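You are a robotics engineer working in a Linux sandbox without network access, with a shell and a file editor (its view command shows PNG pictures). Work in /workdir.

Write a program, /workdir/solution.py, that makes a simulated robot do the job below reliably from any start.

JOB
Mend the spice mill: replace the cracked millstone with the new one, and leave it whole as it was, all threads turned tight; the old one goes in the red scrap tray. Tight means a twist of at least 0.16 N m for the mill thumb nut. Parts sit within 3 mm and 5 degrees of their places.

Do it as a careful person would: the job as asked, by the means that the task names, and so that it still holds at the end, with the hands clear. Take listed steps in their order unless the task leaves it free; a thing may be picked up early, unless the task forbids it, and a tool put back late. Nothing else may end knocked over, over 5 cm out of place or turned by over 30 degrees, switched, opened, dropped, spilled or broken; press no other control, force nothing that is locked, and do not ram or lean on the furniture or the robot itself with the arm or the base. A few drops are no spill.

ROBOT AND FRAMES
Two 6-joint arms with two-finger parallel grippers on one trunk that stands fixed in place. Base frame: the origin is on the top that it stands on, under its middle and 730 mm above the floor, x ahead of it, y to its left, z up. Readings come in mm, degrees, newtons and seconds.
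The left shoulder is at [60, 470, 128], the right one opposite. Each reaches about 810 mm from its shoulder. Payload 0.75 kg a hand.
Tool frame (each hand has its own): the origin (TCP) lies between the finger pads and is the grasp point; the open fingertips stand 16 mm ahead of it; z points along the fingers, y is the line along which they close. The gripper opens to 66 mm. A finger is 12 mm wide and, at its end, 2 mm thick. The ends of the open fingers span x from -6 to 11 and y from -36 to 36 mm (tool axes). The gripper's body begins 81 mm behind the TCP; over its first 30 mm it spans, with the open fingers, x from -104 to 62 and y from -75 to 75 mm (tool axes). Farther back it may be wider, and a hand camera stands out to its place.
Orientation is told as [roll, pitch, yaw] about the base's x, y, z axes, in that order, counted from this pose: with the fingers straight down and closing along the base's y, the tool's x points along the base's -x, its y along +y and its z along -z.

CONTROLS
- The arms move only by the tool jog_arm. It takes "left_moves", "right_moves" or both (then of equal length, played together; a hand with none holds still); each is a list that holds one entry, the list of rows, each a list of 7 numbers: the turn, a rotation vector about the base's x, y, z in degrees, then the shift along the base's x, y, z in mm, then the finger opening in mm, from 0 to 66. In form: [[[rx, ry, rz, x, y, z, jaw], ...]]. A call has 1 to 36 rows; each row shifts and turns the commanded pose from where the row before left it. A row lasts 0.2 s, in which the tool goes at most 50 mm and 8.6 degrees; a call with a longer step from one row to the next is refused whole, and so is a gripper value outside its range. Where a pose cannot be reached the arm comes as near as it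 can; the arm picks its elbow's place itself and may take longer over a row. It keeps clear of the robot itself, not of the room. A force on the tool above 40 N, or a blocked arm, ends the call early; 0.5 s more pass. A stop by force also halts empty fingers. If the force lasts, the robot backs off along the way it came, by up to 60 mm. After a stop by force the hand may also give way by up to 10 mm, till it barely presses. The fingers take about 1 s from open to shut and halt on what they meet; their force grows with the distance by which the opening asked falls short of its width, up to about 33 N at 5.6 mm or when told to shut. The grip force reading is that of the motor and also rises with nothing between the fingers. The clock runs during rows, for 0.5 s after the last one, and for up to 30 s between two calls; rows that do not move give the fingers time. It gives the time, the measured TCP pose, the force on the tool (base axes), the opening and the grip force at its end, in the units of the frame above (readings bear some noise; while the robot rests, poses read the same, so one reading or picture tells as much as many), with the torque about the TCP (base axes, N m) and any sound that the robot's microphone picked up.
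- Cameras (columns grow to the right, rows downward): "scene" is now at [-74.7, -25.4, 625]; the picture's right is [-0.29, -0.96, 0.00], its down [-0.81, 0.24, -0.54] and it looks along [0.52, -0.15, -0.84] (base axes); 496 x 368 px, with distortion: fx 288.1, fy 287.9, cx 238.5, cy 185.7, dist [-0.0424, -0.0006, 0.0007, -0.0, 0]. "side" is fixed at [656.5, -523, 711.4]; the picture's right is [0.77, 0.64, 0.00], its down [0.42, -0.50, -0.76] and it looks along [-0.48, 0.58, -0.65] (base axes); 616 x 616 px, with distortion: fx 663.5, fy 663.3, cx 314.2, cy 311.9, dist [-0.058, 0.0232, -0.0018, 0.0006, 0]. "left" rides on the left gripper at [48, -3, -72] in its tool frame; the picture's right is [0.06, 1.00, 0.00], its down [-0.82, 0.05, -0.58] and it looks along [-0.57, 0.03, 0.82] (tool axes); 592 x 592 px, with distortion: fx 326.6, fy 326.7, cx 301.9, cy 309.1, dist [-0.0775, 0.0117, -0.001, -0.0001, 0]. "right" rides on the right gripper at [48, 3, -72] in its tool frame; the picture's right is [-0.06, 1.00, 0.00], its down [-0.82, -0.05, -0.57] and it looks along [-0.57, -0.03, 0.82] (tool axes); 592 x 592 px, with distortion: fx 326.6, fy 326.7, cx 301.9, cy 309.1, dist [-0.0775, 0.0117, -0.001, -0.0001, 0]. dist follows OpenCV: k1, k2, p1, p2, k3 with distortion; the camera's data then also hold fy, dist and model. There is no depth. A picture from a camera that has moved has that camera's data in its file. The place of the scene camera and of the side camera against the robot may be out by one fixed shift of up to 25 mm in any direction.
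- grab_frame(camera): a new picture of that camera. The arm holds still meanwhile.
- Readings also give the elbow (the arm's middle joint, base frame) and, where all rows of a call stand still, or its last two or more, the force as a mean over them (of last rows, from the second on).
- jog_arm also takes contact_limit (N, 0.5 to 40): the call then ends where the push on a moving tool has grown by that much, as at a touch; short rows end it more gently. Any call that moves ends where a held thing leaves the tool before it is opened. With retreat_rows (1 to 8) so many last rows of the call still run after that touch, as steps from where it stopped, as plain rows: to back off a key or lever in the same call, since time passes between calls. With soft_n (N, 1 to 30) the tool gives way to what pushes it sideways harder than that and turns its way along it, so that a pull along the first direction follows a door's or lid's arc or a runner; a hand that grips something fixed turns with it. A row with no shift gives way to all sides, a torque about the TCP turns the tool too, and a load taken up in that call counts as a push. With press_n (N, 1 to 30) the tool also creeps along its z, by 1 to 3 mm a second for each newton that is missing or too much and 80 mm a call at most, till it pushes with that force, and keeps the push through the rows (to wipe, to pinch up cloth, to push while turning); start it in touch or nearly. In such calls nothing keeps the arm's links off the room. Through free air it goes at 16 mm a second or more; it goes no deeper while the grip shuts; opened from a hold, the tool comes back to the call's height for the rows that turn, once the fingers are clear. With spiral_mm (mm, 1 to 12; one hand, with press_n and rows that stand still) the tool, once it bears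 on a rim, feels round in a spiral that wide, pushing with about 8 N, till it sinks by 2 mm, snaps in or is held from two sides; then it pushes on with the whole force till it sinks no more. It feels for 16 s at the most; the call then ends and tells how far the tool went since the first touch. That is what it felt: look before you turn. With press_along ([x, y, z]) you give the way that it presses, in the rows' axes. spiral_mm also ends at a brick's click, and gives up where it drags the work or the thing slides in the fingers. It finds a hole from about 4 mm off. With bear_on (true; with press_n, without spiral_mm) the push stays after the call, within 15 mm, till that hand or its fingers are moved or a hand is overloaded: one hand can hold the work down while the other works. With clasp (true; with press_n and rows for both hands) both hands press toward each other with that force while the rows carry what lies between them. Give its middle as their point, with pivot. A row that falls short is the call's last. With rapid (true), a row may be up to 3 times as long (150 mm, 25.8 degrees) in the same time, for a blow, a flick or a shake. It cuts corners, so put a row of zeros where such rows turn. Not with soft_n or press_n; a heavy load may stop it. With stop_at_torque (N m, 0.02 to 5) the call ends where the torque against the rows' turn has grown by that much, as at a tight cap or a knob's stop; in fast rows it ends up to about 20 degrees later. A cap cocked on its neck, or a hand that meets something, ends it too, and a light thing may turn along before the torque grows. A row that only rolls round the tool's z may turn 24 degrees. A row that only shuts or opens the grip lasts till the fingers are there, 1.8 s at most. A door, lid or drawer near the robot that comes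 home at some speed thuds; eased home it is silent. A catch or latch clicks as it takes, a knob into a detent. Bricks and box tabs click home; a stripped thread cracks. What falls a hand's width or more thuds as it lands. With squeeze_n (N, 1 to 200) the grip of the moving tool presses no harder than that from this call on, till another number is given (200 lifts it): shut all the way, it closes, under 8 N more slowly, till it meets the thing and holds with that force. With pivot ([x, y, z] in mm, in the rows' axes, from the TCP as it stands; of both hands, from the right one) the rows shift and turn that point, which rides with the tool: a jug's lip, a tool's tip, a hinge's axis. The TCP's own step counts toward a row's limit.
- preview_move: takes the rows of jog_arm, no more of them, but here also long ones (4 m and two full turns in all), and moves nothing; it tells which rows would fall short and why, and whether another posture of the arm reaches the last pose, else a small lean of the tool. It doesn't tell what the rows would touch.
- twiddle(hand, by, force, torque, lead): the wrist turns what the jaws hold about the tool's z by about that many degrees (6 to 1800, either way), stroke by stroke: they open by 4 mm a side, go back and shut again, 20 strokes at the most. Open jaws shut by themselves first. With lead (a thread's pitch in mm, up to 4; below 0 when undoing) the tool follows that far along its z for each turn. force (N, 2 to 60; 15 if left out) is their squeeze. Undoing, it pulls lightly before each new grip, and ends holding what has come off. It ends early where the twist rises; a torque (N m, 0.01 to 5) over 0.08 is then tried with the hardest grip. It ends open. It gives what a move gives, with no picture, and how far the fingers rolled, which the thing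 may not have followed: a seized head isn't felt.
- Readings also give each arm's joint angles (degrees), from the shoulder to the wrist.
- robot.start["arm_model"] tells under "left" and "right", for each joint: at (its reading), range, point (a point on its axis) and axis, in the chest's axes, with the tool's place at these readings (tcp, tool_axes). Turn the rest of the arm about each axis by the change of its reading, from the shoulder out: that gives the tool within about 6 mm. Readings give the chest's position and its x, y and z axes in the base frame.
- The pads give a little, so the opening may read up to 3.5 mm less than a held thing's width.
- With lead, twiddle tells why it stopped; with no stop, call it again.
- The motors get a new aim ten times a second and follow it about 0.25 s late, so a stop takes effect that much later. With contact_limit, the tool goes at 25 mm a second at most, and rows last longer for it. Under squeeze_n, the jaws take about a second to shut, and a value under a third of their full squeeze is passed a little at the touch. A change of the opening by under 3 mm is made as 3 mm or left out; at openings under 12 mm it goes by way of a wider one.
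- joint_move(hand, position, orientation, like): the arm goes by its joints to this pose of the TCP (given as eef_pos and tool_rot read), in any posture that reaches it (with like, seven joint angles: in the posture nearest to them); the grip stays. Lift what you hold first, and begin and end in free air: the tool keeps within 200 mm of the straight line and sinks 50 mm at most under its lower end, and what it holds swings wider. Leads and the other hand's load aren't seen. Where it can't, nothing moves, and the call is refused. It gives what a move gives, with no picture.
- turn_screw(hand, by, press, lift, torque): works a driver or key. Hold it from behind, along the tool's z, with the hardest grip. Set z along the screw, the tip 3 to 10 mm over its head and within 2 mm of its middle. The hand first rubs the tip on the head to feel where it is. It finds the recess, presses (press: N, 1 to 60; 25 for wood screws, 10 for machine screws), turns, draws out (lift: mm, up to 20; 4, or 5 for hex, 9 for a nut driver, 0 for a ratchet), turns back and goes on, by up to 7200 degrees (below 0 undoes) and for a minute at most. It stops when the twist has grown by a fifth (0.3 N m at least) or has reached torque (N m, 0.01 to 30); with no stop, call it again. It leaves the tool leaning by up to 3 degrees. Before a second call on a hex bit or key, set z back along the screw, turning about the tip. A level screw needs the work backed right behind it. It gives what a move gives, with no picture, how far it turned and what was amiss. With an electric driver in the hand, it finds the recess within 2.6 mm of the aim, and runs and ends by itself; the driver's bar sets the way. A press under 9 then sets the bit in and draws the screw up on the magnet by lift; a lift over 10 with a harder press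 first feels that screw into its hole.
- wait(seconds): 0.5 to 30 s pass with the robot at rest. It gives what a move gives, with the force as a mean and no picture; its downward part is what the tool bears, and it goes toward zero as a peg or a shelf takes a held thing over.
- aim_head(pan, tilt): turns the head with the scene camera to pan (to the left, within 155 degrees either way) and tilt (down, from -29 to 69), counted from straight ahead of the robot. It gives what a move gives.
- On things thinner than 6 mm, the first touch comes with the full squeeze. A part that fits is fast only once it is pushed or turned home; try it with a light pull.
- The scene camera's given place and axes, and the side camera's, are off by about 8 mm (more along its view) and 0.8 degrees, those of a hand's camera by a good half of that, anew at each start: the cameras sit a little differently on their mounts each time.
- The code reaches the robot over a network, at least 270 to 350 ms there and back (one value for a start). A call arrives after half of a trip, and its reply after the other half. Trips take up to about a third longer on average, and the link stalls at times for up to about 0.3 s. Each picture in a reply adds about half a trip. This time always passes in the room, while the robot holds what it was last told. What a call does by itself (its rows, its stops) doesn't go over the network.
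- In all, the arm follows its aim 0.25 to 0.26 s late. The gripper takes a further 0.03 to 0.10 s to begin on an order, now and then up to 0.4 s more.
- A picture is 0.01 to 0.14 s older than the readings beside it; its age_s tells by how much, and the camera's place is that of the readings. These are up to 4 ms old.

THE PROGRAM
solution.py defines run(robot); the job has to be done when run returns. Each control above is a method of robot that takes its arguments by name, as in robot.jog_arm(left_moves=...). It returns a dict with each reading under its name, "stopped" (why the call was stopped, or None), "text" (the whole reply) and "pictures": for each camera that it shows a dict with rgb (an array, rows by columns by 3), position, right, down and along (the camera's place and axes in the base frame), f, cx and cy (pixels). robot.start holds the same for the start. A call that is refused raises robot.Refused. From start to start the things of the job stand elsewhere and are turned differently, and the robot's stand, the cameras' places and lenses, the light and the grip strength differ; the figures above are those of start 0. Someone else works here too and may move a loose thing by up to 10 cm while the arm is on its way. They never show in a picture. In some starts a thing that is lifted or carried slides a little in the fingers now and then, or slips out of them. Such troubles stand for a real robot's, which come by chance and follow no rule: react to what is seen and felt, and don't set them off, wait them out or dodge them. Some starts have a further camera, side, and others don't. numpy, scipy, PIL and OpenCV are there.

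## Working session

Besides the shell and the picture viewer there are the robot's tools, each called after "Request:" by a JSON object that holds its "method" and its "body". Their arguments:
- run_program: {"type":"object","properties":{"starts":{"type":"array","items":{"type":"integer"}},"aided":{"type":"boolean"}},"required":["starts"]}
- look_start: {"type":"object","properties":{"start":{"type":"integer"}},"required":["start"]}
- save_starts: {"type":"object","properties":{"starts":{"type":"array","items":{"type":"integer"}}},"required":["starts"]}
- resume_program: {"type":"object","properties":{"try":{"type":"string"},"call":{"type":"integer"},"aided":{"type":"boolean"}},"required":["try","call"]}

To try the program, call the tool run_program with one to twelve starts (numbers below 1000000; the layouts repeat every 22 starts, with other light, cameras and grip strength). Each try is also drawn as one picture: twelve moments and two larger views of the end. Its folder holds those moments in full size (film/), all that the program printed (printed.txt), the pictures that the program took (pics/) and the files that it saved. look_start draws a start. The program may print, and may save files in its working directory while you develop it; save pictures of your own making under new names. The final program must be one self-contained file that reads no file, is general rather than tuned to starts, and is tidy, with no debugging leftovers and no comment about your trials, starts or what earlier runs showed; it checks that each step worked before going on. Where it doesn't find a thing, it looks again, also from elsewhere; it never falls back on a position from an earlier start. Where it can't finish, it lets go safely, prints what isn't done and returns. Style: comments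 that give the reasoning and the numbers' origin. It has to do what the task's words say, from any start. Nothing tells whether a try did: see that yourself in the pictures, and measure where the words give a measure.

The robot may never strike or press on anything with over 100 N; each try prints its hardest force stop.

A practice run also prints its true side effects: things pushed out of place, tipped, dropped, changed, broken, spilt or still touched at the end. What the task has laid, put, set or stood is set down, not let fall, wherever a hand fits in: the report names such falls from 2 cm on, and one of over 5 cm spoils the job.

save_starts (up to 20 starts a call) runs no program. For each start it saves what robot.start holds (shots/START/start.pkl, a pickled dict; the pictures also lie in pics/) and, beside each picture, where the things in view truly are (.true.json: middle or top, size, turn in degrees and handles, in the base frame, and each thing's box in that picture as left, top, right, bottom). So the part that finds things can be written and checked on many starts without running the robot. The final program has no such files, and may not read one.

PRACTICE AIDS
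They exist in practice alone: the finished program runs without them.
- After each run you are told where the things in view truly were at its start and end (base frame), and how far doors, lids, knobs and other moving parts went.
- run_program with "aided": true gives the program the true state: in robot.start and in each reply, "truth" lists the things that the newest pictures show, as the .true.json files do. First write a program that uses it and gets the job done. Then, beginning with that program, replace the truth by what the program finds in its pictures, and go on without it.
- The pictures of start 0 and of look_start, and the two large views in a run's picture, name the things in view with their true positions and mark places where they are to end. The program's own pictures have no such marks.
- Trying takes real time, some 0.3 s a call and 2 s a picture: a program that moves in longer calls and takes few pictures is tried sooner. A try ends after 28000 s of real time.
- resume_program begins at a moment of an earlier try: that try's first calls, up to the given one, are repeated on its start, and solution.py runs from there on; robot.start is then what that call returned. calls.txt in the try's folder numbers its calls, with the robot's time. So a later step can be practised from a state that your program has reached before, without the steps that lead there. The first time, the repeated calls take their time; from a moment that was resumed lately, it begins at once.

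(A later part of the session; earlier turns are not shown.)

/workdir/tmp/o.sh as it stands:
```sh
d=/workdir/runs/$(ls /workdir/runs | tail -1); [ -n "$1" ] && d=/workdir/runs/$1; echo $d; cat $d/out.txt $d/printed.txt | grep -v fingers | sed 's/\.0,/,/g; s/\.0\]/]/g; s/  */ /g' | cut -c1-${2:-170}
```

```bash
cd /workdir; cat src/a_geom.py src/b_shape.py src/c_parts.py
```

```text
import cv2
import numpy as np
from scipy.optimize import lsq_linear
from scipy.spatial.transform import Rotation

# --------------------------------------------------------------------------
# Geometry.  Millimetres and degrees throughout; a pose is a 4 x 4 matrix.
# --------------------------------------------------------------------------

UP = np.array([0.0, 0.0, 1.0])
FINGERS_DOWN = np.diag([-1.0, 1.0, -1.0])   # the tool at roll = pitch = yaw = 0


class Trouble(Exception):
    """A step did not work out."""


class Halted(Trouble):
    """The robot itself ended a move."""


def turn(vector):
    """Rotation matrix of a rotation vector."""
    return cv2.Rodrigues(np.radians(np.asarray(vector, float)))[0]


def turn_vector(matrix):
    return Rotation.from_matrix(matrix[:3, :3]).as_rotvec(degrees=True)


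def pose(place=(0, 0, 0), rotation=None):
    matrix = np.eye(4)
    matrix[:3, 3] = place
    if rotation is not None:
        matrix[:3, :3] = rotation
    return matrix


def upright(place, yaw=0.0):
    return pose(place, turn([0, 0, yaw]))


def raised(matrix, height):
    """The pose moved up along the base's z."""
    return pose(height * UP) @ matrix


def inverse(matrix):
    back = matrix[:3, :3].T
    return pose(-back @ matrix[:3, 3], back)


def carry(matrix, points):
    return np.asarray(points, float) @ matrix[:3, :3].T + matrix[:3, 3]


def nudged(matrix, change, pivot):
    """The pose turned by change[3:] about a pivot, then shifted by change[:3]."""
    rotation = turn(change[3:])
    return pose(pivot - rotation @ pivot + change[:3], rotation) @ matrix


def squared(matrix):
    """The nearest true rotation to a matrix of rounded numbers."""
    left, _, right = np.linalg.svd(matrix)
    return left @ right


def bearing(vector):
    return np.degrees(np.arctan2(vector[1], vector[0]))


def heading(angle):
    return np.array([np.cos(np.radians(angle)), np.sin(np.radians(angle)), 0.0])


def yaw_of(matrix):
    return bearing(matrix[:3, 0])


def tilt_of(matrix):
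    return np.degrees(np.arccos(np.clip(matrix[2, 2], -1, 1)))


def wrap(angle, period=360.0):
    return (angle + period / 2) % period - period / 2


def length(vectors):
    return np.linalg.norm(vectors, axis=-1)


# --------------------------------------------------------------------------
# Shapes: where a part is solid, and which edges it shows to a camera.
# --------------------------------------------------------------------------

SKIN = 0.35   # solids are shrunk by this much so that they don't hide their own edges


def line(start, end, spacing=2.5):
    """Points and tangents along a straight edge."""
    start, end = np.array(start, float), np.array(end, float)
    count = max(3, int(length(end - start) / spacing))
    share = (np.arange(count) + 0.5) / count
    return (start + share[:, None] * (end - start),
            np.tile((end - start) / length(end - start), (count, 1)))


def ring(radius, z, centre=(0, 0)):
    count = int(14 + 1.3 * radius)
    angle = np.arange(count) * 2 * np.pi / count
    cos, sin = np.cos(angle), np.sin(angle)
    return (np.column_stack([centre[0] + radius * cos, centre[1] + radius * sin, np.full(count, z)]),
            np.column_stack([-sin, cos, 0 * angle]))


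class Lathe:
    """A turned body.  Its profile is a loop of (radius, z, marks): 'r' marks a
    corner that shows as a ring, 'w' an outer wall from there to the next corner."""

    def __init__(self, profile, centre=(0.0, 0.0)):
        self.profile, self.centre = profile, np.array(centre, float)
        corners = np.array([corner[:2] for corner in profile], float)
        self.low = corners[:, 1].min() - 1
        cells = (corners - [0, self.low]) * 8
        grid = np.zeros((int(cells[:, 1].max()) + 9, int(cells[:, 0].max()) + 9), np.uint8)
        cv2.fillPoly(grid, [np.round(cells).astype(np.int32)], 1)
        self.grid = cv2.distanceTransform(grid, cv2.DIST_L2, 3) > 8 * SKIN + 1

    def solid(self, points):
        radius = np.hypot(points[..., 0] - self.centre[0], points[..., 1] - self.centre[1])
        column = np.minimum(radius * 8, self.grid.shape[1] - 1).astype(int)
        row = np.clip((points[..., 2] - self.low) * 8, 0, self.grid.shape[0] - 1).astype(int)
        return self.grid[row, column]

    def edges(self, eye):
        found = []
        away = eye[:2] - self.centre
        for (r0, z0, marks), (r1, z1, _) in zip(self.profile, self.profile[1:] + self.profile[:1]):
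            if 'r' in marks:
                found.append(ring(r0, z0, self.centre))
            if 'w' in marks:
                # A cone's outline is where the line of sight grazes it.
                cosine = (r0 + (r1 - r0) * (eye[2] - z0) / (z1 - z0)) / max(length(away), 1e-6)
                for sign in (1, -1) if abs(cosine) < 1 else ():
                    out = heading(bearing(away) + sign * np.degrees(np.arccos(cosine)))[:2]
                    found.append(line([*(self.centre + r0 * out), z0], [*(self.centre + r1 * out), z1]))
        return found


class Prism:
    """An upright prism on a convex outline (corners counter-clockwise).  Corners
    that are rounded on the real part are left out of the edges by 'trim'."""

    def __init__(self, corners, z0, z1, levels, trim=0.0, spacing=2.5):
        self.corners, self.z0, self.z1 = np.array(corners, float), z0, z1
        ends = np.roll(self.corners, -1, 0)
        along = (ends - self.corners) / length(ends - self.corners)[:, None]
        self.normals = along[:, ::-1] * [1, -1]
        self.offsets = (self.normals * self.corners).sum(1)
        self.lines = [line([*a, z], [*b, z], spacing) for z in levels
                      for a, b in zip(self.corners + trim * along, ends - trim * along)]
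        if not trim:
            self.lines += [line([*corner, z0], [*corner, z1], spacing) for corner in self.corners]

    def solid(self, points):
        within = (points[..., 2] > self.z0 + SKIN) & (points[..., 2] < self.z1 - SKIN)
        within[within] = (points[within][:, :2] @ self.normals.T < self.offsets - SKIN).all(-1)
        return within

    def edges(self, eye):
        return self.lines


class Marks:
    """Edges with no body of their own: a hole's mouth, a printed spot."""

    def __init__(self, lines):
        self.lines = lines

    def solid(self, points):
        return np.zeros(points.shape[:-1], bool)

    def edges(self, eye):
        return self.lines


def polygon(sides, across_flats):
    """Corners of a regular polygon that has a flat facing along x."""
    radius = across_flats / 2 / np.cos(np.pi / sides)
    return radius * np.array([heading((k + 0.5) * 360 / sides)[:2] for k in range(sides)])


class Shape:
    """Bodies that move as one, each with its pose in the shape's frame."""

    def __init__(self, bodies, height):
        self.bodies = [body if isinstance(body, tuple) else (body, np.eye(4)) for body in bodies]
        self.height = height

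    def solid(self, points):
        return np.any([body.solid(carry(inverse(at), points)) for body, at in self.bodies], 0)

    def edges(self, eye):
        return [(carry(at, points), tangents @ at[:3, :3].T) for body, at in self.bodies
                for points, tangents in body.edges(carry(inverse(at), eye))]


class Fingers:
    """Both fingers in the tool frame.  The corners were triangulated from hand
    camera pictures at several openings: the tip, 16 mm ahead of the TCP, spans
    x = -1.5 to 8.4; the inner face recedes by 1 in 10 and the back by 4.4 in 10."""

    height = 0.0

    def __init__(self, opening):
        self.half = opening / 2

    def solid(self, points):
        x, y, back = points[..., 0], abs(points[..., 1]) - self.half, 16 - points[..., 2]
        bulge = np.clip(back - 38, 0, 12) * 1.2
        return ((back > -0.7) & (back < 75) & (y > 0.1 * back - 0.7) & (y < 2.2 + 0.46 * back + bulge)
                & (x > -2.3 - 0.37 * back) & (x < 9.2 + 0.2 * back + bulge))

    def edges(self, eye):
        edges = [line([7.0, 0, 16], [0.0, 0, 16], 1.0),
                 line([-2.25, 0.11, 13.9], [-25.8, 6.7, -50], 3.0),
                 line([8.7, 2.08, 14.3], [16.45, 19.5, -25], 2.0)]
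        return [((points + [0, self.half, 0]) * [1, sign, 1], tangents * [1, sign, 1])
                for sign in (1, -1) for points, tangents in edges]


# --------------------------------------------------------------------------
# The parts.  Sizes come from fitting these models to hand camera pictures
# taken from all round.  Each origin is the middle of the part's underside.
# --------------------------------------------------------------------------

def hexagon(z0, z1, across_flats=15.1):
    return Prism(polygon(6, across_flats), z0, z1, (z0, z1), spacing=1.5)


# A square plinth with the fixed bed stone and the spindle.
BASE = Shape([Prism(polygon(4, 132), 0, 30.2, (0, 30.2), trim=10, spacing=6),
              Prism(polygon(4, 126.3), 30, 33.6, (33.6,), trim=10, spacing=6),
              Lathe([(0, 33, ''), (45.2, 33.6, 'rw'), (45.2, 49.6, 'r'), (43.2, 52, 'r'), (3.95, 52, 'w'),
                     (3.95, 150, 'w'), (3.95, 162, ''), (3, 162.9, 'r'), (0, 162.9, '')])], 163)
STONE = Shape([Lathe([(4.4, 0, ''), (42, 0, 'rw'), (42, 18.1, 'r'), (40, 20.4, 'r'), (13, 20.4, 'rw'),
                      (13, 33, 'r'), (4.4, 33, '')]),
               hexagon(33, 41.1),
               Marks([ring(4.4, 41.1)] + [ring(3.1, 20.4, 17.1 * heading(60 * k)) for k in range(6)])], 41)
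SLEEVE = Shape([Lathe([(4.5, 0, ''), (12.4, 0, 'rw'), (12.4, 8.8, 'r'), (10.05, 9.5, 'w'), (10.05, 54.4, 'r'),
                       (4.5, 54.4, '')]),
                hexagon(54.4, 65.7), Marks([ring(4.5, 65.7)])], 66)
HOOD = Shape([Lathe([(46.2, 0, 'r'), (49.8, 0, ''), (49.8, 2.1, 'r'), (47.9, 2.2, 'w'), (47.9, 41.3, 'r'),
                     (46.2, 44.9, 'rw'), (23, 54.5, 'rw'), (23, 67.5, 'r'), (20.9, 67.5, 'r'), (20.9, 53, 'r'),
                     (40, 36, '')])], 68)
HOPPER = Shape([Lathe([(16.3, 0, 'r'), (19, 0, 'rw'), (19, 10, ''), (23.1, 10, 'w'), (28.7, 17.8, 'rw'),
                       (28.7, 36.2, 'r'), (26.6, 36.2, 'r'), (26.6, 20.5, 'r'), (16.3, 11.4, 'r')])], 36)
# The crank's arm runs along its x, from the hub with the six-sided hole to the knob.
CRANK = Shape([Lathe([(9.3, 0, ''), (13.05, 0, 'rw'), (13.05, 12, 'r'), (9.3, 12, '')]),
               Marks(Prism(polygon(6, 15.6), 12, 12, (12,), trim=0.3, spacing=1.5).lines),
               Prism([(10, -6.9), (76, -6.9), (76, 6.9), (10, 6.9)], 0, 4, ()),
               Marks([line((14, y, 4), (58, y, 4)) for y in (-6.9, 6.9)]),
               Lathe([(0, 4, ''), (6, 9, ''), (10, 17, 'w'), (10, 31.5, 'rw'), (5, 37, 'r'), (0, 37, '')], (66, 0))],
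              12)
NUT = Shape([Lathe([(4.25, 0, ''), (10.8, 0, 'rw'), (10.8, 4.5, ''), (14.9, 4.5, 'rw'), (14.9, 13.5, ''),
                    (14.2, 14.8, 'r'), (4.25, 14.8, 'r')])], 15)
TRAY = Shape([Prism(polygon(4, 2) * [76, 66], 0, 12, (0,), trim=16, spacing=5),
              Prism(polygon(4, 2) * [79, 69], 12, 30, (30,), trim=16, spacing=5)], 30)

SPINDLE_TOP = 163.0
TRAY_FLOOR = 4.0


class Part:
    """A loose part, how it is handled, and what is known about it.

    seat    height of its underside on the mill
    hold    height on the part at which the pads take it
    width   its width there
    squeeze the grip in N: all there is for metal and stone, less for the thin hopper
    tight   heights of its underside at which it has to pass a close fit
    period  the turn after which it fits again (None for round parts)"""

    def __init__(self, name, shape, seat, hold, width, squeeze, tight, period=None):
        self.name, self.shape, self.seat, self.hold = name, shape, seat, hold
        self.width, self.squeeze, self.tight, self.period = width, squeeze, tight, period
        self.at = None                  # where it was last seen off the mill
        self.on_mill = pose(seat * UP)  # its pose in the mill's frame
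```

```bash
cd /workdir; cat src/d_view.py src/f_scene.py; cat tmp/dev.py
```

```text
# --------------------------------------------------------------------------
# Pictures, and fitting a shape's edges to them.
# --------------------------------------------------------------------------

class Fit:
    """A pose found in a picture.  'support' is the share of the edge points that
    should be in sight and do lie on an edge, 'spread' the covariance of the pose."""

    def __init__(self, at, support=0.0, count=0, score=0.0, spread=None):
        self.at, self.support, self.count, self.score, self.spread = at, support, count, score, spread


class View:
    """One picture with its camera.  'at' is the camera's pose (x right, y down,
    z ahead) and 'blinds' lists the (shape, pose) pairs that may hide things."""

    def __init__(self, picture):
        self.rgb = np.ascontiguousarray(picture['rgb'][..., :3])
        self.size = np.array(self.rgb.shape[1::-1])
        self.focal = np.array([picture['f'], picture.get('fy', picture['f'])], float)
        self.middle = np.array([picture['cx'], picture['cy']], float)
        self.lens = np.array(picture.get('dist', np.zeros(5)), float)
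        self.at = pose(picture['position'],
                       squared(np.column_stack([picture[axis] for axis in ('right', 'down', 'along')])))
        self.blinds = []
        # The square root gives edges in the shade a weight like that of lit ones.
        self.tone = cv2.GaussianBlur(16 * np.sqrt(self.rgb.astype(np.float32) + 4), (0, 0), 0.7)
        self.ridges = {}

    def project(self, points):
        local = (np.asarray(points, float) - self.at[:3, 3]) @ self.at[:3, :3]
        depth = np.maximum(local[..., 2], 1.0)
        x, y = local[..., 0] / depth, local[..., 1] / depth
        r2 = np.minimum(x * x + y * y, 3.0)
        k1, k2, p1, p2, k3 = self.lens
        gain = 1 + r2 * (k1 + r2 * (k2 + r2 * k3))
        return np.stack([x * gain + 2 * p1 * x * y + p2 * (r2 + 2 * x * x),
                         y * gain + 2 * p2 * x * y + p1 * (r2 + 2 * y * y)], -1) * self.focal + self.middle

    def on_level(self, pixels, z):
        """Where the rays through these pixels meet the height z."""
        matrix = np.array([[self.focal[0], 0, self.middle[0]], [0, self.focal[1], self.middle[1]], [0, 0, 1]])
        flat = cv2.undistortPoints(np.asarray(pixels, float).reshape(-1, 1, 2), matrix, self.lens)[:, 0]
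        rays = np.column_stack([flat, np.ones(len(flat))]) @ self.at[:3, :3].T
        return self.at[:3, 3] + rays * ((z - self.at[2, 3]) / np.minimum(rays[:, 2], -1e-3))[:, None]

    def holds(self, pixels, margin=0):
        return ((pixels >= margin) & (pixels <= self.size - 1 - margin)).all(-1)

    def in_sight(self, points, blinds):
        """Which points lie in the picture with no solid between them and the lens."""
        seen = self.holds(self.project(points), 5)
        towards = self.at[:3, 3] - points
        far = length(towards)
        # Fine steps near the point, where its own part hides it; coarser ones beyond.
        steps = np.cumsum(np.linspace(0.6, 3.4, 130))
        for shape, at in blinds:
            ids = np.flatnonzero(seen)
            share = np.minimum(steps / far[ids, None], 0.9)
            path = points[ids, None] + share[..., None] * towards[ids, None]
            seen[ids] = ~shape.solid(carry(inverse(at), path)).any(1)
        return seen

    def outline(self, shape, at, blinds=()):
        """The shape's edge points in sight, in its own frame, with their tangents."""
        edges = shape.edges(carry(inverse(at), self.at[:3, 3]))
        points, tangents = (np.vstack(part) for part in zip(*edges))
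        own = [] if isinstance(shape, Fingers) else [(shape, at)]
        seen = self.in_sight(carry(at, points), own + list(blinds) + self.blinds)
        return points[seen], tangents[seen]

    def across(self, points, tangents, at):
        """Pixels of edge points, and unit normals of the edges there."""
        pixels = self.project(carry(at, points))
        along = self.project(carry(at, points + 0.1 * tangents)) - pixels
        return pixels, along[:, ::-1] * [1, -1] / (length(along)[:, None] + 1e-9)

    def steps_across(self, pixels, normals, reach):
        """Offsets and weights of the four clearest colour steps along each normal."""
        offsets = np.arange(-reach - 1, reach + 1.01, 0.5)
        probes = pixels[:, None] + offsets[:, None] * normals[:, None]
        along = (normals[:, ::-1] * [1, -1])[:, None]
        profile = sum(cv2.remap(self.tone, (probes + k * along).astype(np.float32), None, cv2.INTER_LINEAR,
                                borderMode=cv2.BORDER_REPLICATE) for k in (-1.5, -0.5, 0.5, 1.5)) / 4
        slope = length(profile[:, 2:] - profile[:, :-2])
        before, here, after = slope[:, :-2], slope[:, 1:-1], slope[:, 2:]
        peaks = np.where((here >= after) & (here > before), here, 0)
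        exact = offsets[2:-2] + 0.25 * (before - after) / np.minimum(before - 2 * here + after, -1e-6)
        best = np.argsort(-peaks, 1)[:, :4]
        strength = np.take_along_axis(peaks, best, 1)
        # Grain stays under a slope of about 2.5 a pixel; from 14 on a step is beyond doubt.
        weight = np.sqrt(np.clip((strength - 2.5) / 11.5, 0, 1))
        return np.where(strength > 0, np.take_along_axis(exact, best, 1), 0), weight

    def ridge_maps(self, slack):
        """Edge strength for eight directions, each edge widened by 'slack' pixels."""
        if slack not in self.ridges:
            soft = cv2.GaussianBlur(self.tone, (0, 0), 1.0)
            dx, dy = cv2.Sobel(soft, -1, 1, 0) / 8, cv2.Sobel(soft, -1, 0, 1) / 8
            slopes = np.array([length(dx * np.float32(c) + dy * np.float32(s))
                               for c, s, _ in (heading(22.5 * k) for k in range(8))])
            clear = np.sqrt(np.clip((slopes - 1.5) / 9, 0, 1)) * (slopes / (slopes.max(0) + 1e-6)) ** 8
            disc = cv2.getStructuringElement(cv2.MORPH_ELLIPSE, (2 * slack + 1,) * 2)
            self.ridges[slack] = np.array([cv2.blur(cv2.dilate(layer, disc), (slack + 1 | 1,) * 2)
                                           for layer in clear])
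        return self.ridges[slack]

    def sweep(self, shape, guess, shifts, blinds=(), slack=2, keep=4):
        """Coarse search: the best few distinct poses among the guess's shifts."""
        points, tangents = self.outline(shape, guess, blinds)
        if len(points) < 10:
            return [(0.0, guess)]
        points, tangents = (part[::len(points) // 250 + 1] for part in (points, tangents))
        normals = self.across(points, tangents, guess)[1]
        layer = np.round(np.degrees(np.arctan2(normals[:, 1], normals[:, 0])) / 22.5).astype(int) % 8
        pixels = np.round(self.project(carry(guess, points) + shifts[:, None])).astype(int)
        inside = self.holds(pixels)
        pixels = np.clip(pixels, 0, self.size - 1)
        scores = (self.ridge_maps(slack)[layer, pixels[..., 1], pixels[..., 0]] * inside).mean(1)
        found = []
        for _ in range(keep):
            best = scores.argmax()
            if scores[best] <= 0:
                break
            found.append((scores[best], pose(shifts[best]) @ guess))
            scores[abs(pixels[:, ::10] - pixels[best, ::10]).max(-1).mean(1) < 2 * slack + 1] = 0
        return found or [(0.0, guess)]

    def refine(self, shape, start, prior, doubt, blinds=(), reaches=(7, 4, 2.5)):
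        """Pull the shape's edges onto the picture's.  'doubt' gives the standard
        deviations of the prior pose: three shifts, three turns about its middle."""
        at, stiffness = start, np.diag(1 / np.asarray(doubt, float) ** 2)
        middle = shape.height / 2 * UP
        for stage, reach in enumerate(reaches):
            if stage != 1:
                points, tangents = self.outline(shape, at, blinds)
            if len(points) < 10:
                return Fit(start)
            anchors, normals = self.across(points, tangents, at)
            offsets, weights = self.steps_across(anchors, normals, reach)
            rows = np.arange(len(points))
            for width in reach * np.array([0.6, 0.45, 0.33, 0.27]):
                world, pivot = carry(at, points), carry(at, middle)
                pixels = self.project(world)
                gaps = offsets - ((pixels - anchors) * normals).sum(1)[:, None]
                belief = weights * np.exp(-0.5 * (gaps / width) ** 2)
                choice = belief.argmax(1)
                gap, belief = gaps[rows, choice], belief[rows, choice]
                moves = [np.broadcast_to(axis, world.shape) for axis in np.eye(3)]
                moves += [np.cross(np.radians(axis), world - pivot) for axis in np.eye(3)]
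                slopes = np.column_stack([((self.project(world + 0.05 * move) - pixels) * normals).sum(1) / 0.05
                                          for move in moves])
                # Neighbouring points share their errors, so each counts as if good to 1.5 px.
                weighted = slopes.T * belief / 1.5 ** 2
                strayed = np.r_[pivot - carry(prior, middle), turn_vector(at @ inverse(prior))]
                firmness = weighted @ slopes + stiffness
                at = nudged(at, np.linalg.solve(firmness, weighted @ gap - stiffness @ strayed), pivot)
        support = np.mean((abs(gap) < 1.0) & (belief > 0.15))
        penalty = 0.5 * strayed @ stiffness @ strayed
        return Fit(at, support, len(points), (belief.sum() - penalty) / (len(points) + 10), np.linalg.inv(firmness))

    def find(self, shape, prior, doubt, within=0.0, yaws=(0,), blinds=(), tries=3):
        """Search up to 'within' mm sideways and over some yaws, then refine."""
        starts = [(1.0, prior)]
        if within:
            # Steps of about three pixels, coarser (with wider edges) for a wide search.
            pixel = length(carry(prior, shape.height / 2 * UP) - self.at[:3, 3]) / self.focal[0]
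            slack = int(np.clip(within / pixel / 25, 2, 5))
            ticks = np.arange(0, within + 1e-6, 1.4 * slack * pixel)
            ticks = np.r_[-ticks[:0:-1], ticks]
            shifts = np.array([(x, y, 0) for x in ticks for y in ticks])
            starts = [start for yaw in yaws for start in
                      self.sweep(shape, prior @ upright((0, 0, 0), yaw), shifts, blinds, slack, tries)]
            starts = sorted(starts, key=lambda start: -start[0])[:tries]
        return max((self.refine(shape, start, prior, doubt, blinds) for _, start in starts),
                   key=lambda fit: fit.score)

    def settle(self, shape, fit, prior, doubt, pivot, blinds=()):
        """Rings look much alike when a part is tilted and shifted together, so a fit
        can stick there.  Jog it about a point of the part for as long as that helps."""
        for size in (1.0, 1.0, 0.5, 0.5):
            point, before = carry(fit.at, pivot), fit
            sight = (point - self.at[:3, 3]) / length(point - self.at[:3, 3])
            jogs = np.array([[*(4 * sight), 0, 0, 0], [0, 0, 0, *(5 * self.at[:3, 0])],
                             [0, 0, 0, *(5 * np.cross(self.at[:3, 0], UP))]])
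            fit = max([fit] + [self.refine(shape, nudged(fit.at, size * jog, point), prior, doubt, blinds, (10, 5, 2.5))
                               for jog in (*jogs, *-jogs)], key=lambda other: other.score)
            if fit.score < before.score + 0.01 and fit.support > 0.6:
                break
        return fit


# --------------------------------------------------------------------------
# The table as a whole: colours laid out on a ground plan.
# --------------------------------------------------------------------------

CELL = 5.0
GROUND = np.stack(np.meshgrid(np.arange(-450, 850, CELL), np.arange(-850, 850, CELL), [0.0], indexing='ij'), -1)[:, :, 0]


def cell_of(place):
    """Index into a ground plan."""
    index = np.round((np.asarray(place)[..., :2] - GROUND[0, 0, :2]) / CELL).astype(int)
    return tuple(np.moveaxis(np.clip(index, 0, np.array(GROUND.shape[:2]) - 1), -1, 0))


def disc(radius):
    return cv2.getStructuringElement(cv2.MORPH_ELLIPSE, (2 * int(radius / CELL) + 1,) * 2)


def room_round(blocked):
    """For each cell, the distance to the nearest blocked one."""
    return CELL * cv2.distanceTransform((~blocked).astype(np.uint8), cv2.DIST_L2, 5)


class Plan:
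    """What one picture shows of the table."""

    def __init__(self, view):
        self.view = view
        # Colours are logarithms of red and blue over green, counted from those of
        # the green table top; so light and colour cast drop out.
        light = np.log(cv2.GaussianBlur(view.rgb.astype(np.float32), (0, 0), 1) + 6)
        tints = np.dstack([light[..., 0] - light[..., 1], light[..., 2] - light[..., 1], light[..., 1]])
        lit = tints[::3, ::3][light[::3, ::3, 1] > np.log(45)]
        green = -lit[:, 0] - 0.25 * np.maximum(lit[:, 1], -0.4)
        table = np.median(lit[green >= np.percentile(green, 80)], 0)
        table = np.median(lit[abs(lit - table)[:, :2].max(1) < 0.1], 0)
        red, blue, bright = np.moveaxis(tints - table, -1, 0)
        # Measured from the table's: stone and paper +0.17 in both; brass +0.4 and
        # under -0.3; the tray over +0.9 in red.  The table strays by 0.08 and 0.11.
        self.masks = {'table': (red > -0.15) & (red < 0.085) & (blue > -0.3) & (blue < 0.09) & (bright > -1.1),
                      'white': (red > 0.05) & (red < 0.3) & (blue > 0.07) & (blue < 0.4) & (bright > 0),
                      'brass': (red > 0.2) & (red < 0.7) & (blue < -0.2) & (bright > -0.9),
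                      'red': (red > 0.6) & (blue > -0.5) & (bright > -1.6),
                      'blue': (red < -0.3) & (blue > 0.4)}
        self.bare = cv2.morphologyEx(self.layer('table', 0), cv2.MORPH_OPEN, disc(10)) > 0.5
        cells = np.argwhere(cv2.morphologyEx(self.bare.astype(np.uint8), cv2.MORPH_OPEN, disc(25)))
        self.top = np.zeros(self.bare.shape, np.uint8)
        if len(cells):
            cv2.fillConvexPoly(self.top, cv2.convexHull(cells[:, ::-1].astype(np.int32)), 1)

    def layer(self, colour, z):
        """Which cells show this colour, for things at the height z."""
        points = GROUND + z * UP
        local = (points - self.view.at[:3, 3]) @ self.view.at[:3, :3]
        seen = cv2.remap(self.masks[colour].astype(np.float32), self.view.project(points).astype(np.float32),
                         None, cv2.INTER_NEAREST, borderValue=0)
        return seen * (local[..., 2] > 0.6 * length(local[..., :2]))

    def patches(self, colour, z, radius, keep=4):
        """Middles of patches of this colour and size on the table, the clearest first."""
        inner, outer = disc(radius), disc(1.7 * radius)
        layer = self.layer(colour, z)
        inside, whole = (cv2.filter2D(layer, -1, kernel.astype(np.float32)) for kernel in (inner, outer))
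        clear = inside / inner.sum() - 2 * (whole - inside) / (outer.sum() - inner.sum())
        clear *= cv2.dilate(self.top, disc(30))
        found = []
        while len(found) < keep and clear.max() > 0.15:
            found.append(GROUND[np.unravel_index(clear.argmax(), clear.shape)])
            clear[length(GROUND - found[-1]) < 1.5 * radius] = 0
        return found

    def find(self, shape, colour, z, radius, yaws, least=0.55):
        """The best fit of a shape among the patches of its colour, or None."""
        fits = [self.view.find(shape, upright(place), (25, 25, 15, 1.5, 1.5, 180), 40, yaws, tries=5)
                for place in self.patches(colour, z, radius)]
        return max((fit for fit in fits if fit.support > least), key=lambda fit: fit.score, default=None)

    def leaflet(self):
        """The cells taken up or hidden by the tall paper leaflet: white, and twice a stone's size."""
        white = cv2.morphologyEx(self.layer('white', 0), cv2.MORPH_CLOSE, disc(20))
        labels = cv2.connectedComponents(cv2.morphologyEx(white, cv2.MORPH_OPEN, disc(15)).astype(np.uint8))[1]
        on_table = np.bincount(labels[self.top > 0], minlength=labels.max() + 1) * CELL ** 2
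        return (on_table[labels] > 11000) & (labels > 0)
import sys, glob, pickle, time
sys.path.insert(0,'/workdir/tmp')
from mont import mont
for _f in sorted(glob.glob('/workdir/src/[a-y]_*.py')): exec(compile(open(_f).read(),_f,'exec'))
np.set_printoptions(suppress=True,precision=2,linewidth=190)
def load(run): return pickle.load(open(f'/workdir/runs/{run}/log.pkl','rb'))
def frames(run,cam=None):
    L=load(run); out=[]; last=None
    for i,(n,k,o) in enumerate(L):
        if 'left_eef_pos' in o: last=o
        if n=='grab_frame' and (cam is None or k['camera']==cam): out.append(dict(i=i,cam=k['camera'],pic=o['pictures'][k['camera']],read=last,truth={t['name']:t for t in o.get('truth',[])}))
    return out
def overlay(v,items,zoom=2,crop=None,rot=True):
    im=cv2.resize(v.rgb,None,fx=zoom,fy=zoom,interpolation=cv2.INTER_CUBIC); allp=[]
    for it in items:
        shape,at=it[:2]; P,T=v.outline(shape,at,it[2] if len(it)>2 else ())
        if len(P)==0: continue
        px,n=v.across(P,T,at); off,w=v.steps_across(px,n,2.5); ok=((abs(off)<1)&(w>.2)).any(1); allp.append(px)
        for p,o in zip(px,ok): cv2.circle(im,tuple(np.round(((p+.5)*zoom-.5)*8).astype(int)),8,(0,255,0) if o else (255,0,255),-1,cv2.LINE_AA,3)
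    if crop and allp:
        a=np.vstack(allp); c=(a.min(0)+a.max(0))/2; h=min(295,max(60,(a.max(0)-a.min(0)).max()/2+crop)); c=np.clip(c,h,v.size-h); x0,y0=((c-h)*zoom).astype(int); n=int(2*h*zoom); im=im[max(y0,0):y0+n,max(x0,0):x0+n]
    return np.ascontiguousarray(im[::-1,::-1]) if rot else im
import json
def shot(s):
    T={}
    for f in glob.glob(f'/workdir/shots/{s%22}/pics/*.true.json')+glob.glob(f'/workdir/shots/{s}/pics/*.true.json'):
        d=json.load(open(f)); d=d if isinstance(d,list) else d.get('things',d)
        for t in d: T[t['name']]=t
    return pickle.load(open(f'/workdir/shots/{s}/start.pkl','rb')),T
SHOTS=sorted(int(p.split('/')[-1]) for p in glob.glob('/workdir/shots/*'))
```

Request:
{"method": "run_program", "body": {"starts": [10,4,9,1], "aided": true}}

```text
start 10: the program ran to its end; ended at 438 s after 244 calls; force stops 0; side effects: none; picture: runs/017_start10/film.png
truly, at the start (base frame, mm): spice mill base middle [171.0, -23.0, 82.0], turned -91.0 degrees; new millstone middle [201.0, 196.0, 28.0], turned -94.0 degrees; drive sleeve middle [171.0, -23.0, 118.0], turned -91.0 degrees; mill hood middle [171.0, -23.0, 68.0], turned -91.0 degrees; mill hopper middle [171.0, -23.0, 110.0], turned -91.0 degrees; mill crank middle [170.0, -56.0, 157.0], turned -91.0 degrees; mill thumb nut middle [171.0, -23.0, 161.0], turned -91.0 degrees; cracked millstone middle [171.0, -23.0, 73.0], turned -91.0 degrees; scrap top [92.0, -226.0, 4.0], turned -106.0 degrees; leaflet middle [472.0, -80.0, 133.0], turned -73.0 degrees; red scrap tray middle [92.0, -226.0, 15.0], turned -106.0 degrees
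truly, at the end (base frame, mm): spice mill base middle [171.0, -23.0, 82.0], turned -91.0 degrees; new millstone middle [201.0, 196.0, 28.0], turned -94.0 degrees; drive sleeve middle [170.0, -22.0, 118.0], turned -90.0 degrees; mill hood middle [171.0, -21.0, 68.0], turned -91.0 degrees; mill hopper middle [268.0, -173.0, 18.0], turned -112.0 degrees; mill crank middle [330.0, -359.0, 19.0], turned 11.0 degrees; mill thumb nut middle [247.0, -288.0, 8.0], turned -90.0 degrees; cracked millstone middle [171.0, -23.0, 73.0], turned -91.0 degrees; scrap top [92.0, -226.0, 4.0], turned -106.0 degrees; red scrap tray middle [92.0, -226.0, 15.0], turned -106.0 degrees; leaflet middle [472.0, -80.0, 133.0], turned -73.0 degrees; millstone board middle [123.0, 220.0, 5.0], turned -100.0 degrees
k (most recent call last):
  File "solution.py", line 1421, in run
    try: main(LOG)
         ~~~~^^^^^
  File "solution.py", line 1424, in main
    def main(r): Job(r).run()
                 ~~~~~~~~~~^^
  File "solution.py", line 1374, in run
    self.set_down(self.free_spot())
    ~~~~~~~~~~~~~^^^^^^^^^^^^^^^^^^
  File "solution.py", line 1205, in set_down
    self.approach(raised(self.held_as(place), floor + 16) @ inverse(hand.grip), hand.grip[:3, 3])
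    ~~~~~~~~~~~~~^^^^^^^^^^^^^^^^^^^^^^^^^^^^^^^^^^^^^^^^^^^^^^^^^^^^^^^^^^^^^^^^^^^^^^^^^^^^^^^^
  File "solution.py", line 988, in approach
    self.travel(self.hand.aside(raised(goal, 48), 14))
    ~~~~~~~~~~~^^^^^^^^^^^^^^^^^^^^^^^^^^^^^^^^^^^^^^^
  File "solution.py", line 984, in travel
    hand.go(raised(hand.at, level - self.underside(hand.at)), pace=20)
    ~~~~~~~^^^^^^^^^^^^^^^^^^^^^^^^^^^^^^^^^^^^^^^^^^^^^^^^^^^^^^^^^^^
  File "solution.py", line 699, in go
    self.play(aims, **options)
    ~~~~~~~~~^^^^^^^^^^^^^^^^^
  File "solution.py", line 680, in play
    raise Halted(self.reply['stopped'])
<run_path>.Halted: stopped in row 1 (right hand): the held thing left the tool; the commanded pose is now the measured one

start 4: the program ran to its end; ended at 106 s after 44 calls; force stops 0; side effects: none; picture: runs/017_start4/film.png
truly, at the start (base frame, mm): spice mill base middle [154.0, 3.0, 82.0], turned -116.0 degrees; new millstone middle [195.0, 282.0, 31.0], turned 170.0 degrees; drive sleeve middle [154.0, 3.0, 118.0], turned -116.0 degrees; mill hood middle [154.0, 3.0, 68.0], turned -116.0 degrees; mill hopper middle [154.0, 3.0, 110.0], turned -116.0 degrees; mill crank middle [140.0, -27.0, 157.0], turned -116.0 degrees; mill thumb nut middle [154.0, 3.0, 161.0], turned -116.0 degrees; cracked millstone middle [154.0, 3.0, 73.0], turned -116.0 degrees; scrap top [84.0, -222.0, 4.0], turned -61.0 degrees; leaflet middle [466.0, -46.0, 133.0], turned -103.0 degrees; red scrap tray middle [84.0, -222.0, 15.0], turned -61.0 degrees; millstone board middle [148.0, 260.0, 5.0], turned -95.0 degrees
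truly, at the end (base frame, mm): spice mill base middle [148.0, 3.0, 82.0], turned -120.0 degrees; new millstone middle [195.0, 282.0, 31.0], turned 170.0 degrees; drive sleeve middle [148.0, 2.0, 118.0], turned -120.0 degrees; mill hood middle [148.0, 3.0, 68.0], turned -120.0 degrees; mill hopper middle [148.0, 3.0, 110.0], turned -120.0 degrees; mill crank middle [131.0, -26.0, 157.0], turned -120.0 degrees; mill thumb nut middle [148.0, 3.0, 161.0], turned -120.0 degrees; cracked millstone middle [148.0, 3.0, 73.0], turned -120.0 degrees; scrap top [84.0, -222.0, 4.0], turned -61.0 degrees; red scrap tray middle [84.0, -222.0, 15.0], turned -61.0 degrees; millstone board middle [148.0, 260.0, 5.0], turned -95.0 degrees; leaflet middle [466.0, -46.0, 133.0], turned -103.0 degrees
           ~~~~~~~~~~^^
  File "solution.py", line 1370, in run
    self.undo_nut()
    ~~~~~~~~~~~~~^^
  File "solution.py", line 1324, in undo_nut
    self.regrip(165 if stroke == 6 else 145, 15, nut.seat + 1 + 0.8 * stroke)
    ~~~~~~~~~~~^^^^^^^^^^^^^^^^^^^^^^^^^^^^^^^^^^^^^^^^^^^^^^^^^^^^^^^^^^^^^^
  File "solution.py", line 1310, in regrip
    hand.step(goal, PAD, reverse=True)
    ~~~~~~~~~^^^^^^^^^^^^^^^^^^^^^^^^^
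  File "solution.py", line 720, in step
    self.play([self.aim + bound * turning + change * (row + 1) / rows for row in range(rows)])
    ~~~~~~~~~^^^^^^^^^^^^^^^^^^^^^^^^^^^^^^^^^^^^^^^^^^^^^^^^^^^^^^^^^^^^^^^^^^^^^^^^^^^^^^^^^
  File "solution.py", line 677, in play
    self.note(self.robot.jog_arm(**{self.side + '_moves': [rows[first:first + 36]]}, **options))
              ~~~~~~~~~~~~~~~~~~^^^^^^^^^^^^^^^^^^^^^^^^^^^^^^^^^^^^^^^^^^^^^^^^^^^^^^^^^^^^^^^
  File "solution.py", line 1402, in g
    o=f(**k); s.n+=1
           ~~~~~~~~~~~~^^
Refused: row 1 steps farther than a row can; nothing moved

start 9: the program ran to its end; ended at 250 s after 115 calls; force stops 1, the hardest at 42 N; side effects: ml nut is still touched; picture: runs/017_start9/film.png
truly, at the start (base frame, mm): spice mill base middle [153.0, -42.0, 82.0], turned -83.0 degrees; new millstone middle [207.0, 309.0, 29.0], turned 144.0 degrees; drive sleeve middle [153.0, -42.0, 118.0], turned -83.0 degrees; mill hood middle [153.0, -42.0, 68.0], turned -83.0 degrees; mill hopper middle [153.0, -42.0, 110.0], turned -83.0 degrees; mill crank middle [157.0, -75.0, 157.0], turned -83.0 degrees; mill thumb nut middle [153.0, -42.0, 161.0], turned -83.0 degrees; cracked millstone middle [153.0, -42.0, 73.0], turned -83.0 degrees; scrap top [53.0, -223.0, 4.0], turned -93.0 degrees; red scrap tray middle [53.0, -223.0, 15.0], turned -93.0 degrees; millstone board middle [127.0, 260.0, 5.0], turned -105.0 degrees
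truly, at the end (base frame, mm): spice mill base middle [153.0, -42.0, 82.0], turned -83.0 degrees; new millstone middle [207.0, 309.0, 29.0], turned 144.0 degrees; drive sleeve middle [153.0, -42.0, 118.0], turned -82.0 degrees; mill hood middle [153.0, -42.0, 68.0], turned -83.0 degrees; mill hopper middle [153.0, -42.0, 110.0], turned -83.0 degrees; mill crank middle [158.0, -75.0, 156.0], turned -82.0 degrees; mill thumb nut middle [246.0, -340.0, 8.0], turned -111.0 degrees; cracked millstone middle [153.0, -42.0, 73.0], turned -83.0 degrees; scrap top [53.0, -223.0, 4.0], turned -93.0 degrees; red scrap tray middle [53.0, -223.0, 15.0], turned -93.0 degrees; leaflet middle [490.0, -43.0, 133.0], turned -107.0 degrees; millstone board middle [127.0, 260.0, 5.0], turned -105.0 degrees
Traceback (most recent call last):
  File "solution.py", line 1421, in run
    try: main(LOG)
         ~~~~^^^^^
  File "solution.py", line 1424, in main
    def main(r): Job(r).run()
                 ~~~~~~~~~~^^
  File "solution.py", line 1371, in run
    self.set_down(self.free_spot())
    ~~~~~~~~~~~~~^^^^^^^^^^^^^^^^^^
  File "solution.py", line 1207, in set_down
    height = self.lower(self.held_as(place), (floor + 4, floor - 3), floor - 12)
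  File "solution.py", line 1175, in lower
    hand.step(hand.goal, mouth)
    ~~~~~~~~~^^^^^^^^^^^^^^^^^^
  File "solution.py", line 720, in step
    self.play([self.aim + bound * turning + change * (row + 1) / rows for row in range(rows)])
    ~~~~~~~~~^^^^^^^^^^^^^^^^^^^^^^^^^^^^^^^^^^^^^^^^^^^^^^^^^^^^^^^^^^^^^^^^^^^^^^^^^^^^^^^^^
  File "solution.py", line 680, in play
    raise Halted(self.reply['stopped'])
<run_path>.Halted: stopped in row 1 (right hand): the force on the tool passed its limit at 42 N (the readings are from after the stop); the commanded pose is now the measured one

start 1: the program ran to its end; ended at 95 s after 44 calls; force stops 0; side effects: ml nut is still touched; picture: runs/017_start1/film.png
truly, at the start (base frame, mm): spice mill base middle [148.0, 65.0, 82.0], turned -112.0 degrees; new millstone middle [178.0, 303.0, 31.0], turned -110.0 degrees; drive sleeve middle [148.0, 65.0, 118.0], turned -112.0 degrees; mill hood middle [148.0, 65.0, 68.0], turned -112.0 degrees; mill hopper middle [148.0, 65.0, 110.0], turned -112.0 degrees; mill crank middle [135.0, 34.0, 157.0], turned -112.0 degrees; mill thumb nut middle [148.0, 65.0, 161.0], turned -112.0 degrees; cracked millstone middle [148.0, 65.0, 73.0], turned -112.0 degrees; scrap top [40.0, -182.0, 4.0], turned -57.0 degrees; leaflet middle [435.0, 3.0, 133.0], turned -101.0 degrees; red scrap tray middle [40.0, -182.0, 15.0], turned -57.0 degrees; millstone board middle [109.0, 279.0, 5.0], turned -114.0 degrees
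truly, at the end (base frame, mm): spice mill base middle [148.0, 65.0, 82.0], turned -112.0 degrees; new millstone middle [178.0, 303.0, 31.0], turned -110.0 degrees; drive sleeve middle [148.0, 65.0, 118.0], turned -112.0 degrees; mill hood middle [148.0, 65.0, 68.0], turned -112.0 degrees; mill hopper middle [148.0, 65.0, 110.0], turned -112.0 degrees; mill crank middle [135.0, 34.0, 157.0], turned -112.0 degrees; mill thumb nut middle [148.0, 65.0, 161.0], turned -112.0 degrees; cracked millstone middle [148.0, 65.0, 73.0], turned -112.0 degrees; scrap top [40.0, -182.0, 4.0], turned -57.0 degrees; millstone board middle [109.0, 279.0, 5.0], turned -114.0 degrees; leaflet middle [435.0, 3.0, 133.0], turned -101.0 degrees; red scrap tray middle [40.0, -182.0, 15.0], turned -57.0 degrees
ast):
  File "solution.py", line 1421, in run
    try: main(LOG)
         ~~~~^^^^^
  File "solution.py", line 1424, in main
    def main(r): Job(r).run()
                 ~~~~~~~~~~^^
  File "solution.py", line 1370, in run
    self.undo_nut()
    ~~~~~~~~~~~~~^^
  File "solution.py", line 1325, in undo_nut
    hand.roll(-330 if stroke == 6 else -290)
    ~~~~~~~~~^^^^^^^^^^^^^^^^^^^^^^^^^^^^^^^
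  File "solution.py", line 703, in roll
    self.play([self.aim + [0, 0, 0, 0, 0, share * angle] for share in eased(abs(angle) / pace)], **options)
    ~~~~~~~~~^^^^^^^^^^^^^^^^^^^^^^^^^^^^^^^^^^^^^^^^^^^^^^^^^^^^^^^^^^^^^^^^^^^^^^^^^^^^^^^^^^^^^^^^^^^^^^
  File "solution.py", line 677, in play
    self.note(self.robot.jog_arm(**{self.side + '_moves': [rows[first:first + 36]]}, **options))
              ~~~~~~~~~~~~~~~~~~^^^^^^^^^^^^^^^^^^^^^^^^^^^^^^^^^^^^^^^^^^^^^^^^^^^^^^^^^^^^^^^
  File "solution.py", line 1402, in g
    o=f(**k); s.n+=1
           ~~~~~~~~~~~~^^
Refused: row 4 steps farther than a row can; nothing moved
```

```bash
cd /workdir; ls runs | tail -5; sh tmp/o.sh 017_start4 190 | head -50; sh tmp/o.sh 017_start1 190 | head -50
```

```text
015_start10
017_start1
017_start10
017_start4
017_start9
/workdir/runs/017_start4
[7 13s] scene [153.8 15.8 -17.9] 0.76 [ 82.7 -208. -26. ] 0.9 [195.1 291.2 -4.3] 0.8
[7 13s] USE left
[9 23s] mill [ -7.1 -14. 1.2 0.4 -0.6 -1.8] 0.84 667 T[154,3,82,-116,0]
[11 29s] mill [ 8.8 6.4 -0.2 0.3 -0.6 -0. ] 0.85 662 T[154,3,82,-116,0]
[13 37s] mill [-5.3 -8.3 0.5 0.4 0.3 -0.2] 0.8 679 T[154,3,82,-116,0]
[15 42s] mill [-0.8 1.4 0.4 -0.2 -0.6 0.1] 0.84 653 T[154,3,82,-116,0]
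[15 42s] state [ 2.5 -0.9 2. 1.7 -0.7 7.9 2.9 1.6 -1. -1.1 -0.9 0. 125.5 3.8 66.7]
[19 54s] mill [ 8. -3.1 -0.7 1. 1.3 0.1] 0.79 595 T[154,3,82,-116,0]
[19 54s] part mill crank [133.3 1.1 140.1] [ 1.1 -2. -0.2 1.2 2.1 -179.5] 0.75 59 T[140,-27,157,-116,3]
[19 54s] UNDO
[27 79s] approach [-0.5 -2.4 -5.8 4. 2.6 -2.7]
[28 79s] mill [ 2.9 0.3 0. 0.1 0.9 -1.7] 0.73 643 T[154,3,82,-116,0]
[28 79s] part mill thumb nut [137.1 2.6 153.5] [ 1.2 -0.5 0.7 -1.2 -0.4 -1. ] 0.89 73 T[154,3,161,-116,0]
[34 88s] close mill thumb nut [-1.6 -2.9 0.4 4. 0.7 0.4] 29.0 33.1
[35 90s] break -0.27 28.4 [ 0 -5 -2] T[154,3,161,-116,0]
[36 92s] break -0.45 28.1 [ 1 -5 -1] T[154,5,161,-117,1]
[37 93s] break -0.47 28.1 [ 2 -10 0] T[154,5,161,-117,1]
[38 94s] break -0.26 28.1 [ 2 -14 0] T[150,4,161,-120,1]
[43 104s] mill [-4.7 -2.5 0.6 0.5 0.7 -1.6] 0.53 634 T[148,3,82,-120,0]
[43 104s] part mill thumb nut [133.1 3.1 153. ] [-2. -0.3 -0.5 0.4 -0.2 0.1] 0.95 73 T[148,3,161,-120,0]
[43 104s] regrip [ -1.5 0.8 4. 7. -0.3 -34.5] [ -1.1 0.4 153. ]
[43 104s] ~~~~~~~~~~^^
 File "solution.py", line 1370, in run
 self.undo_nut()
 ~~~~~~~~~~~~~^^
 File "solution.py", line 1324, in undo_nut
 self.regrip(165 if stroke == 6 else 145, 15, nut.seat + 1 + 0.8 * stroke)
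 ~~~~~~~~~~~^^^^^^^^^^^^^^^^^^^^^^^^^^^^^^^^^^^^^^^^^^^^^^^^^^^^^^^^^^^^^^
 File "solution.py", line 1310, in regrip
 hand.step(goal, PAD, reverse=True)
 ~~~~~~~~~^^^^^^^^^^^^^^^^^^^^^^^^^
 File "solution.py", line 720, in step
 self.play([self.aim + bound * turning + change * (row + 1) / rows for row in range(rows)])
 ~~~~~~~~~^^^^^^^^^^^^^^^^^^^^^^^^^^^^^^^^^^^^^^^^^^^^^^^^^^^^^^^^^^^^^^^^^^^^^^^^^^^^^^^^^
 File "solution.py", line 677, in play
 self.note(self.robot.jog_arm(**{self.side + '_moves': [rows[first:first + 36]]}, **options))
 ~~~~~~~~~~~~~~~~~~^^^^^^^^^^^^^^^^^^^^^^^^^^^^^^^^^^^^^^^^^^^^^^^^^^^^^^^^^^^^^^^
 File "solution.py", line 1402, in g
 o=f(**k); s.n+=1
 ~~~~~~~~~~~~^^
Refused: row 1 steps farther than a row can; nothing moved

 ~~~~~~~~~~^^
 File "solution.py", line 1370, in run
 self.undo_nut()
/workdir/runs/017_start1
[7 13s] scene [164. 75. -8.7] 0.79 [ 59.2 -174.1 -15.8] 1.0 [190.9 311.4 4.4] 0.81
[7 13s] USE left
[9 23s] mill [-26.7 -6. 4. -0.7 4.3 1.9] 0.81 654 T[148,65,82,-112,0]
[11 30s] mill [-0. -0.4 0.4 -0.1 0.1 -0. ] 0.82 661 T[148,65,82,-112,0]
[13 38s] mill [-1.3 0.8 0.2 0.2 0.1 -0.1] 0.79 670 T[148,65,82,-112,0]
[15 43s] mill [ 0.3 0.1 0.3 -0. -0.1 0.1] 0.83 650 T[148,65,82,-112,0]
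[15 43s] state [ -0. 0.1 0.4 -4.4 -0.9 -1. 0.2 -0.4 -1.9 -0.3 0. 0.4 160. 72.2 69.8]
[17 45s] mill [-0.3 0.1 -0.2 0. -0. 0. ] 0.8 679 T[148,65,82,-112,0]
[17 45s] part mill crank [159.6 71.4 138.9] [ -0.3 -0.8 -1.4 1.4 -2.1 179.4] 0.87 102 T[135,34,157,-112,3]
[17 45s] UNDO
[23 62s] approach [-1.5 -0.5 0.2 -0.2 -0.2 -0.2]
[24 62s] mill [ 0.4 -0.5 -0.1 0. 0.1 0.2] 0.8 661 T[148,65,82,-112,0]
[24 62s] part mill thumb nut [160. 72.8 151.9] [ 0. 0.3 -0.9 0.1 -1.1 0. ] 0.82 72 T[148,65,161,-112,0]
[30 71s] close mill thumb nut [-0.4 -0.4 -0.8 0.5 -0.8 -0.1] 28.8 33.1
[31 73s] break -0.27 29.0 [-2 1 4] T[148,65,161,-112,0]
[32 74s] break -0.3 28.3 [-1 -1 3] T[148,65,161,-112,0]
[33 76s] break -0.5 28.3 [0 0 3] T[148,65,161,-112,0]
[34 78s] break -0.48 28.3 [1 0 2] T[148,65,161,-112,0]
[39 87s] mill [ 0. -0.1 0.2 0.1 0.1 0.1] 0.71 644 T[148,65,82,-112,0]
[39 87s] part mill thumb nut [159.9 72.5 152.6] [-0.1 -0.2 0.7 -1.1 1.5 0. ] 0.92 72 T[148,65,161,-112,0]
[39 87s] regrip [ -5.6 -1.4 -7.7 1.9 -1.1 -42.5] [ 0. 0.1 152.6]
[40 90s] centre [ -3.3 -0.2 -7.8 1.5 -0.4 -41.7]
[41 91s] centre [ -2.1 0.1 -7.7 1. 0.3 -41. ]
[42 92s] centre [ -1. 0.2 -7.3 0.5 0.9 -40.3]
[43 94s] ast):
 File "solution.py", line 1421, in run
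 try: main(LOG)
 ~~~~^^^^^
 File "solution.py", line 1424, in main
 def main(r): Job(r).run()
 ~~~~~~~~~~^^
 File "solution.py", line 1370, in run
 self.undo_nut()
 ~~~~~~~~~~~~~^^
 File "solution.py", line 1325, in undo_nut
 hand.roll(-330 if stroke == 6 else -290)
 ~~~~~~~~~^^^^^^^^^^^^^^^^^^^^^^^^^^^^^^^
 File "solution.py", line 703, in roll
 self.play([self.aim + [0, 0, 0, 0, 0, share * angle] for share in eased(abs(angle) / pace)], **options)
 ~~~~~~~~~^^^^^^^^^^^^^^^^^^^^^^^^^^^^^^^^^^^^^^^^^^^^^^^^^^^^^^^^^^^^^^^^^^^^^^^^^^^^^^^^^^^^^^^^^^^^^^
 File "solution.py", line 677, in play
 self.note(self.robot.jog_arm(**{self.side + '_moves': [rows[first:first + 36]]}, **options))
 ~~~~~~~~~~~~~~~~~~^^^^^^^^^^^^^^^^^^^^^^^^^^^^^^^^^^^^^^^^^^^^^^^^^^^^^^^^^^^^^^^
 File "solution.py", line 1402, in g
 o=f(**k); s.n+=1
 ~~~~~~~~~~~~^^
```

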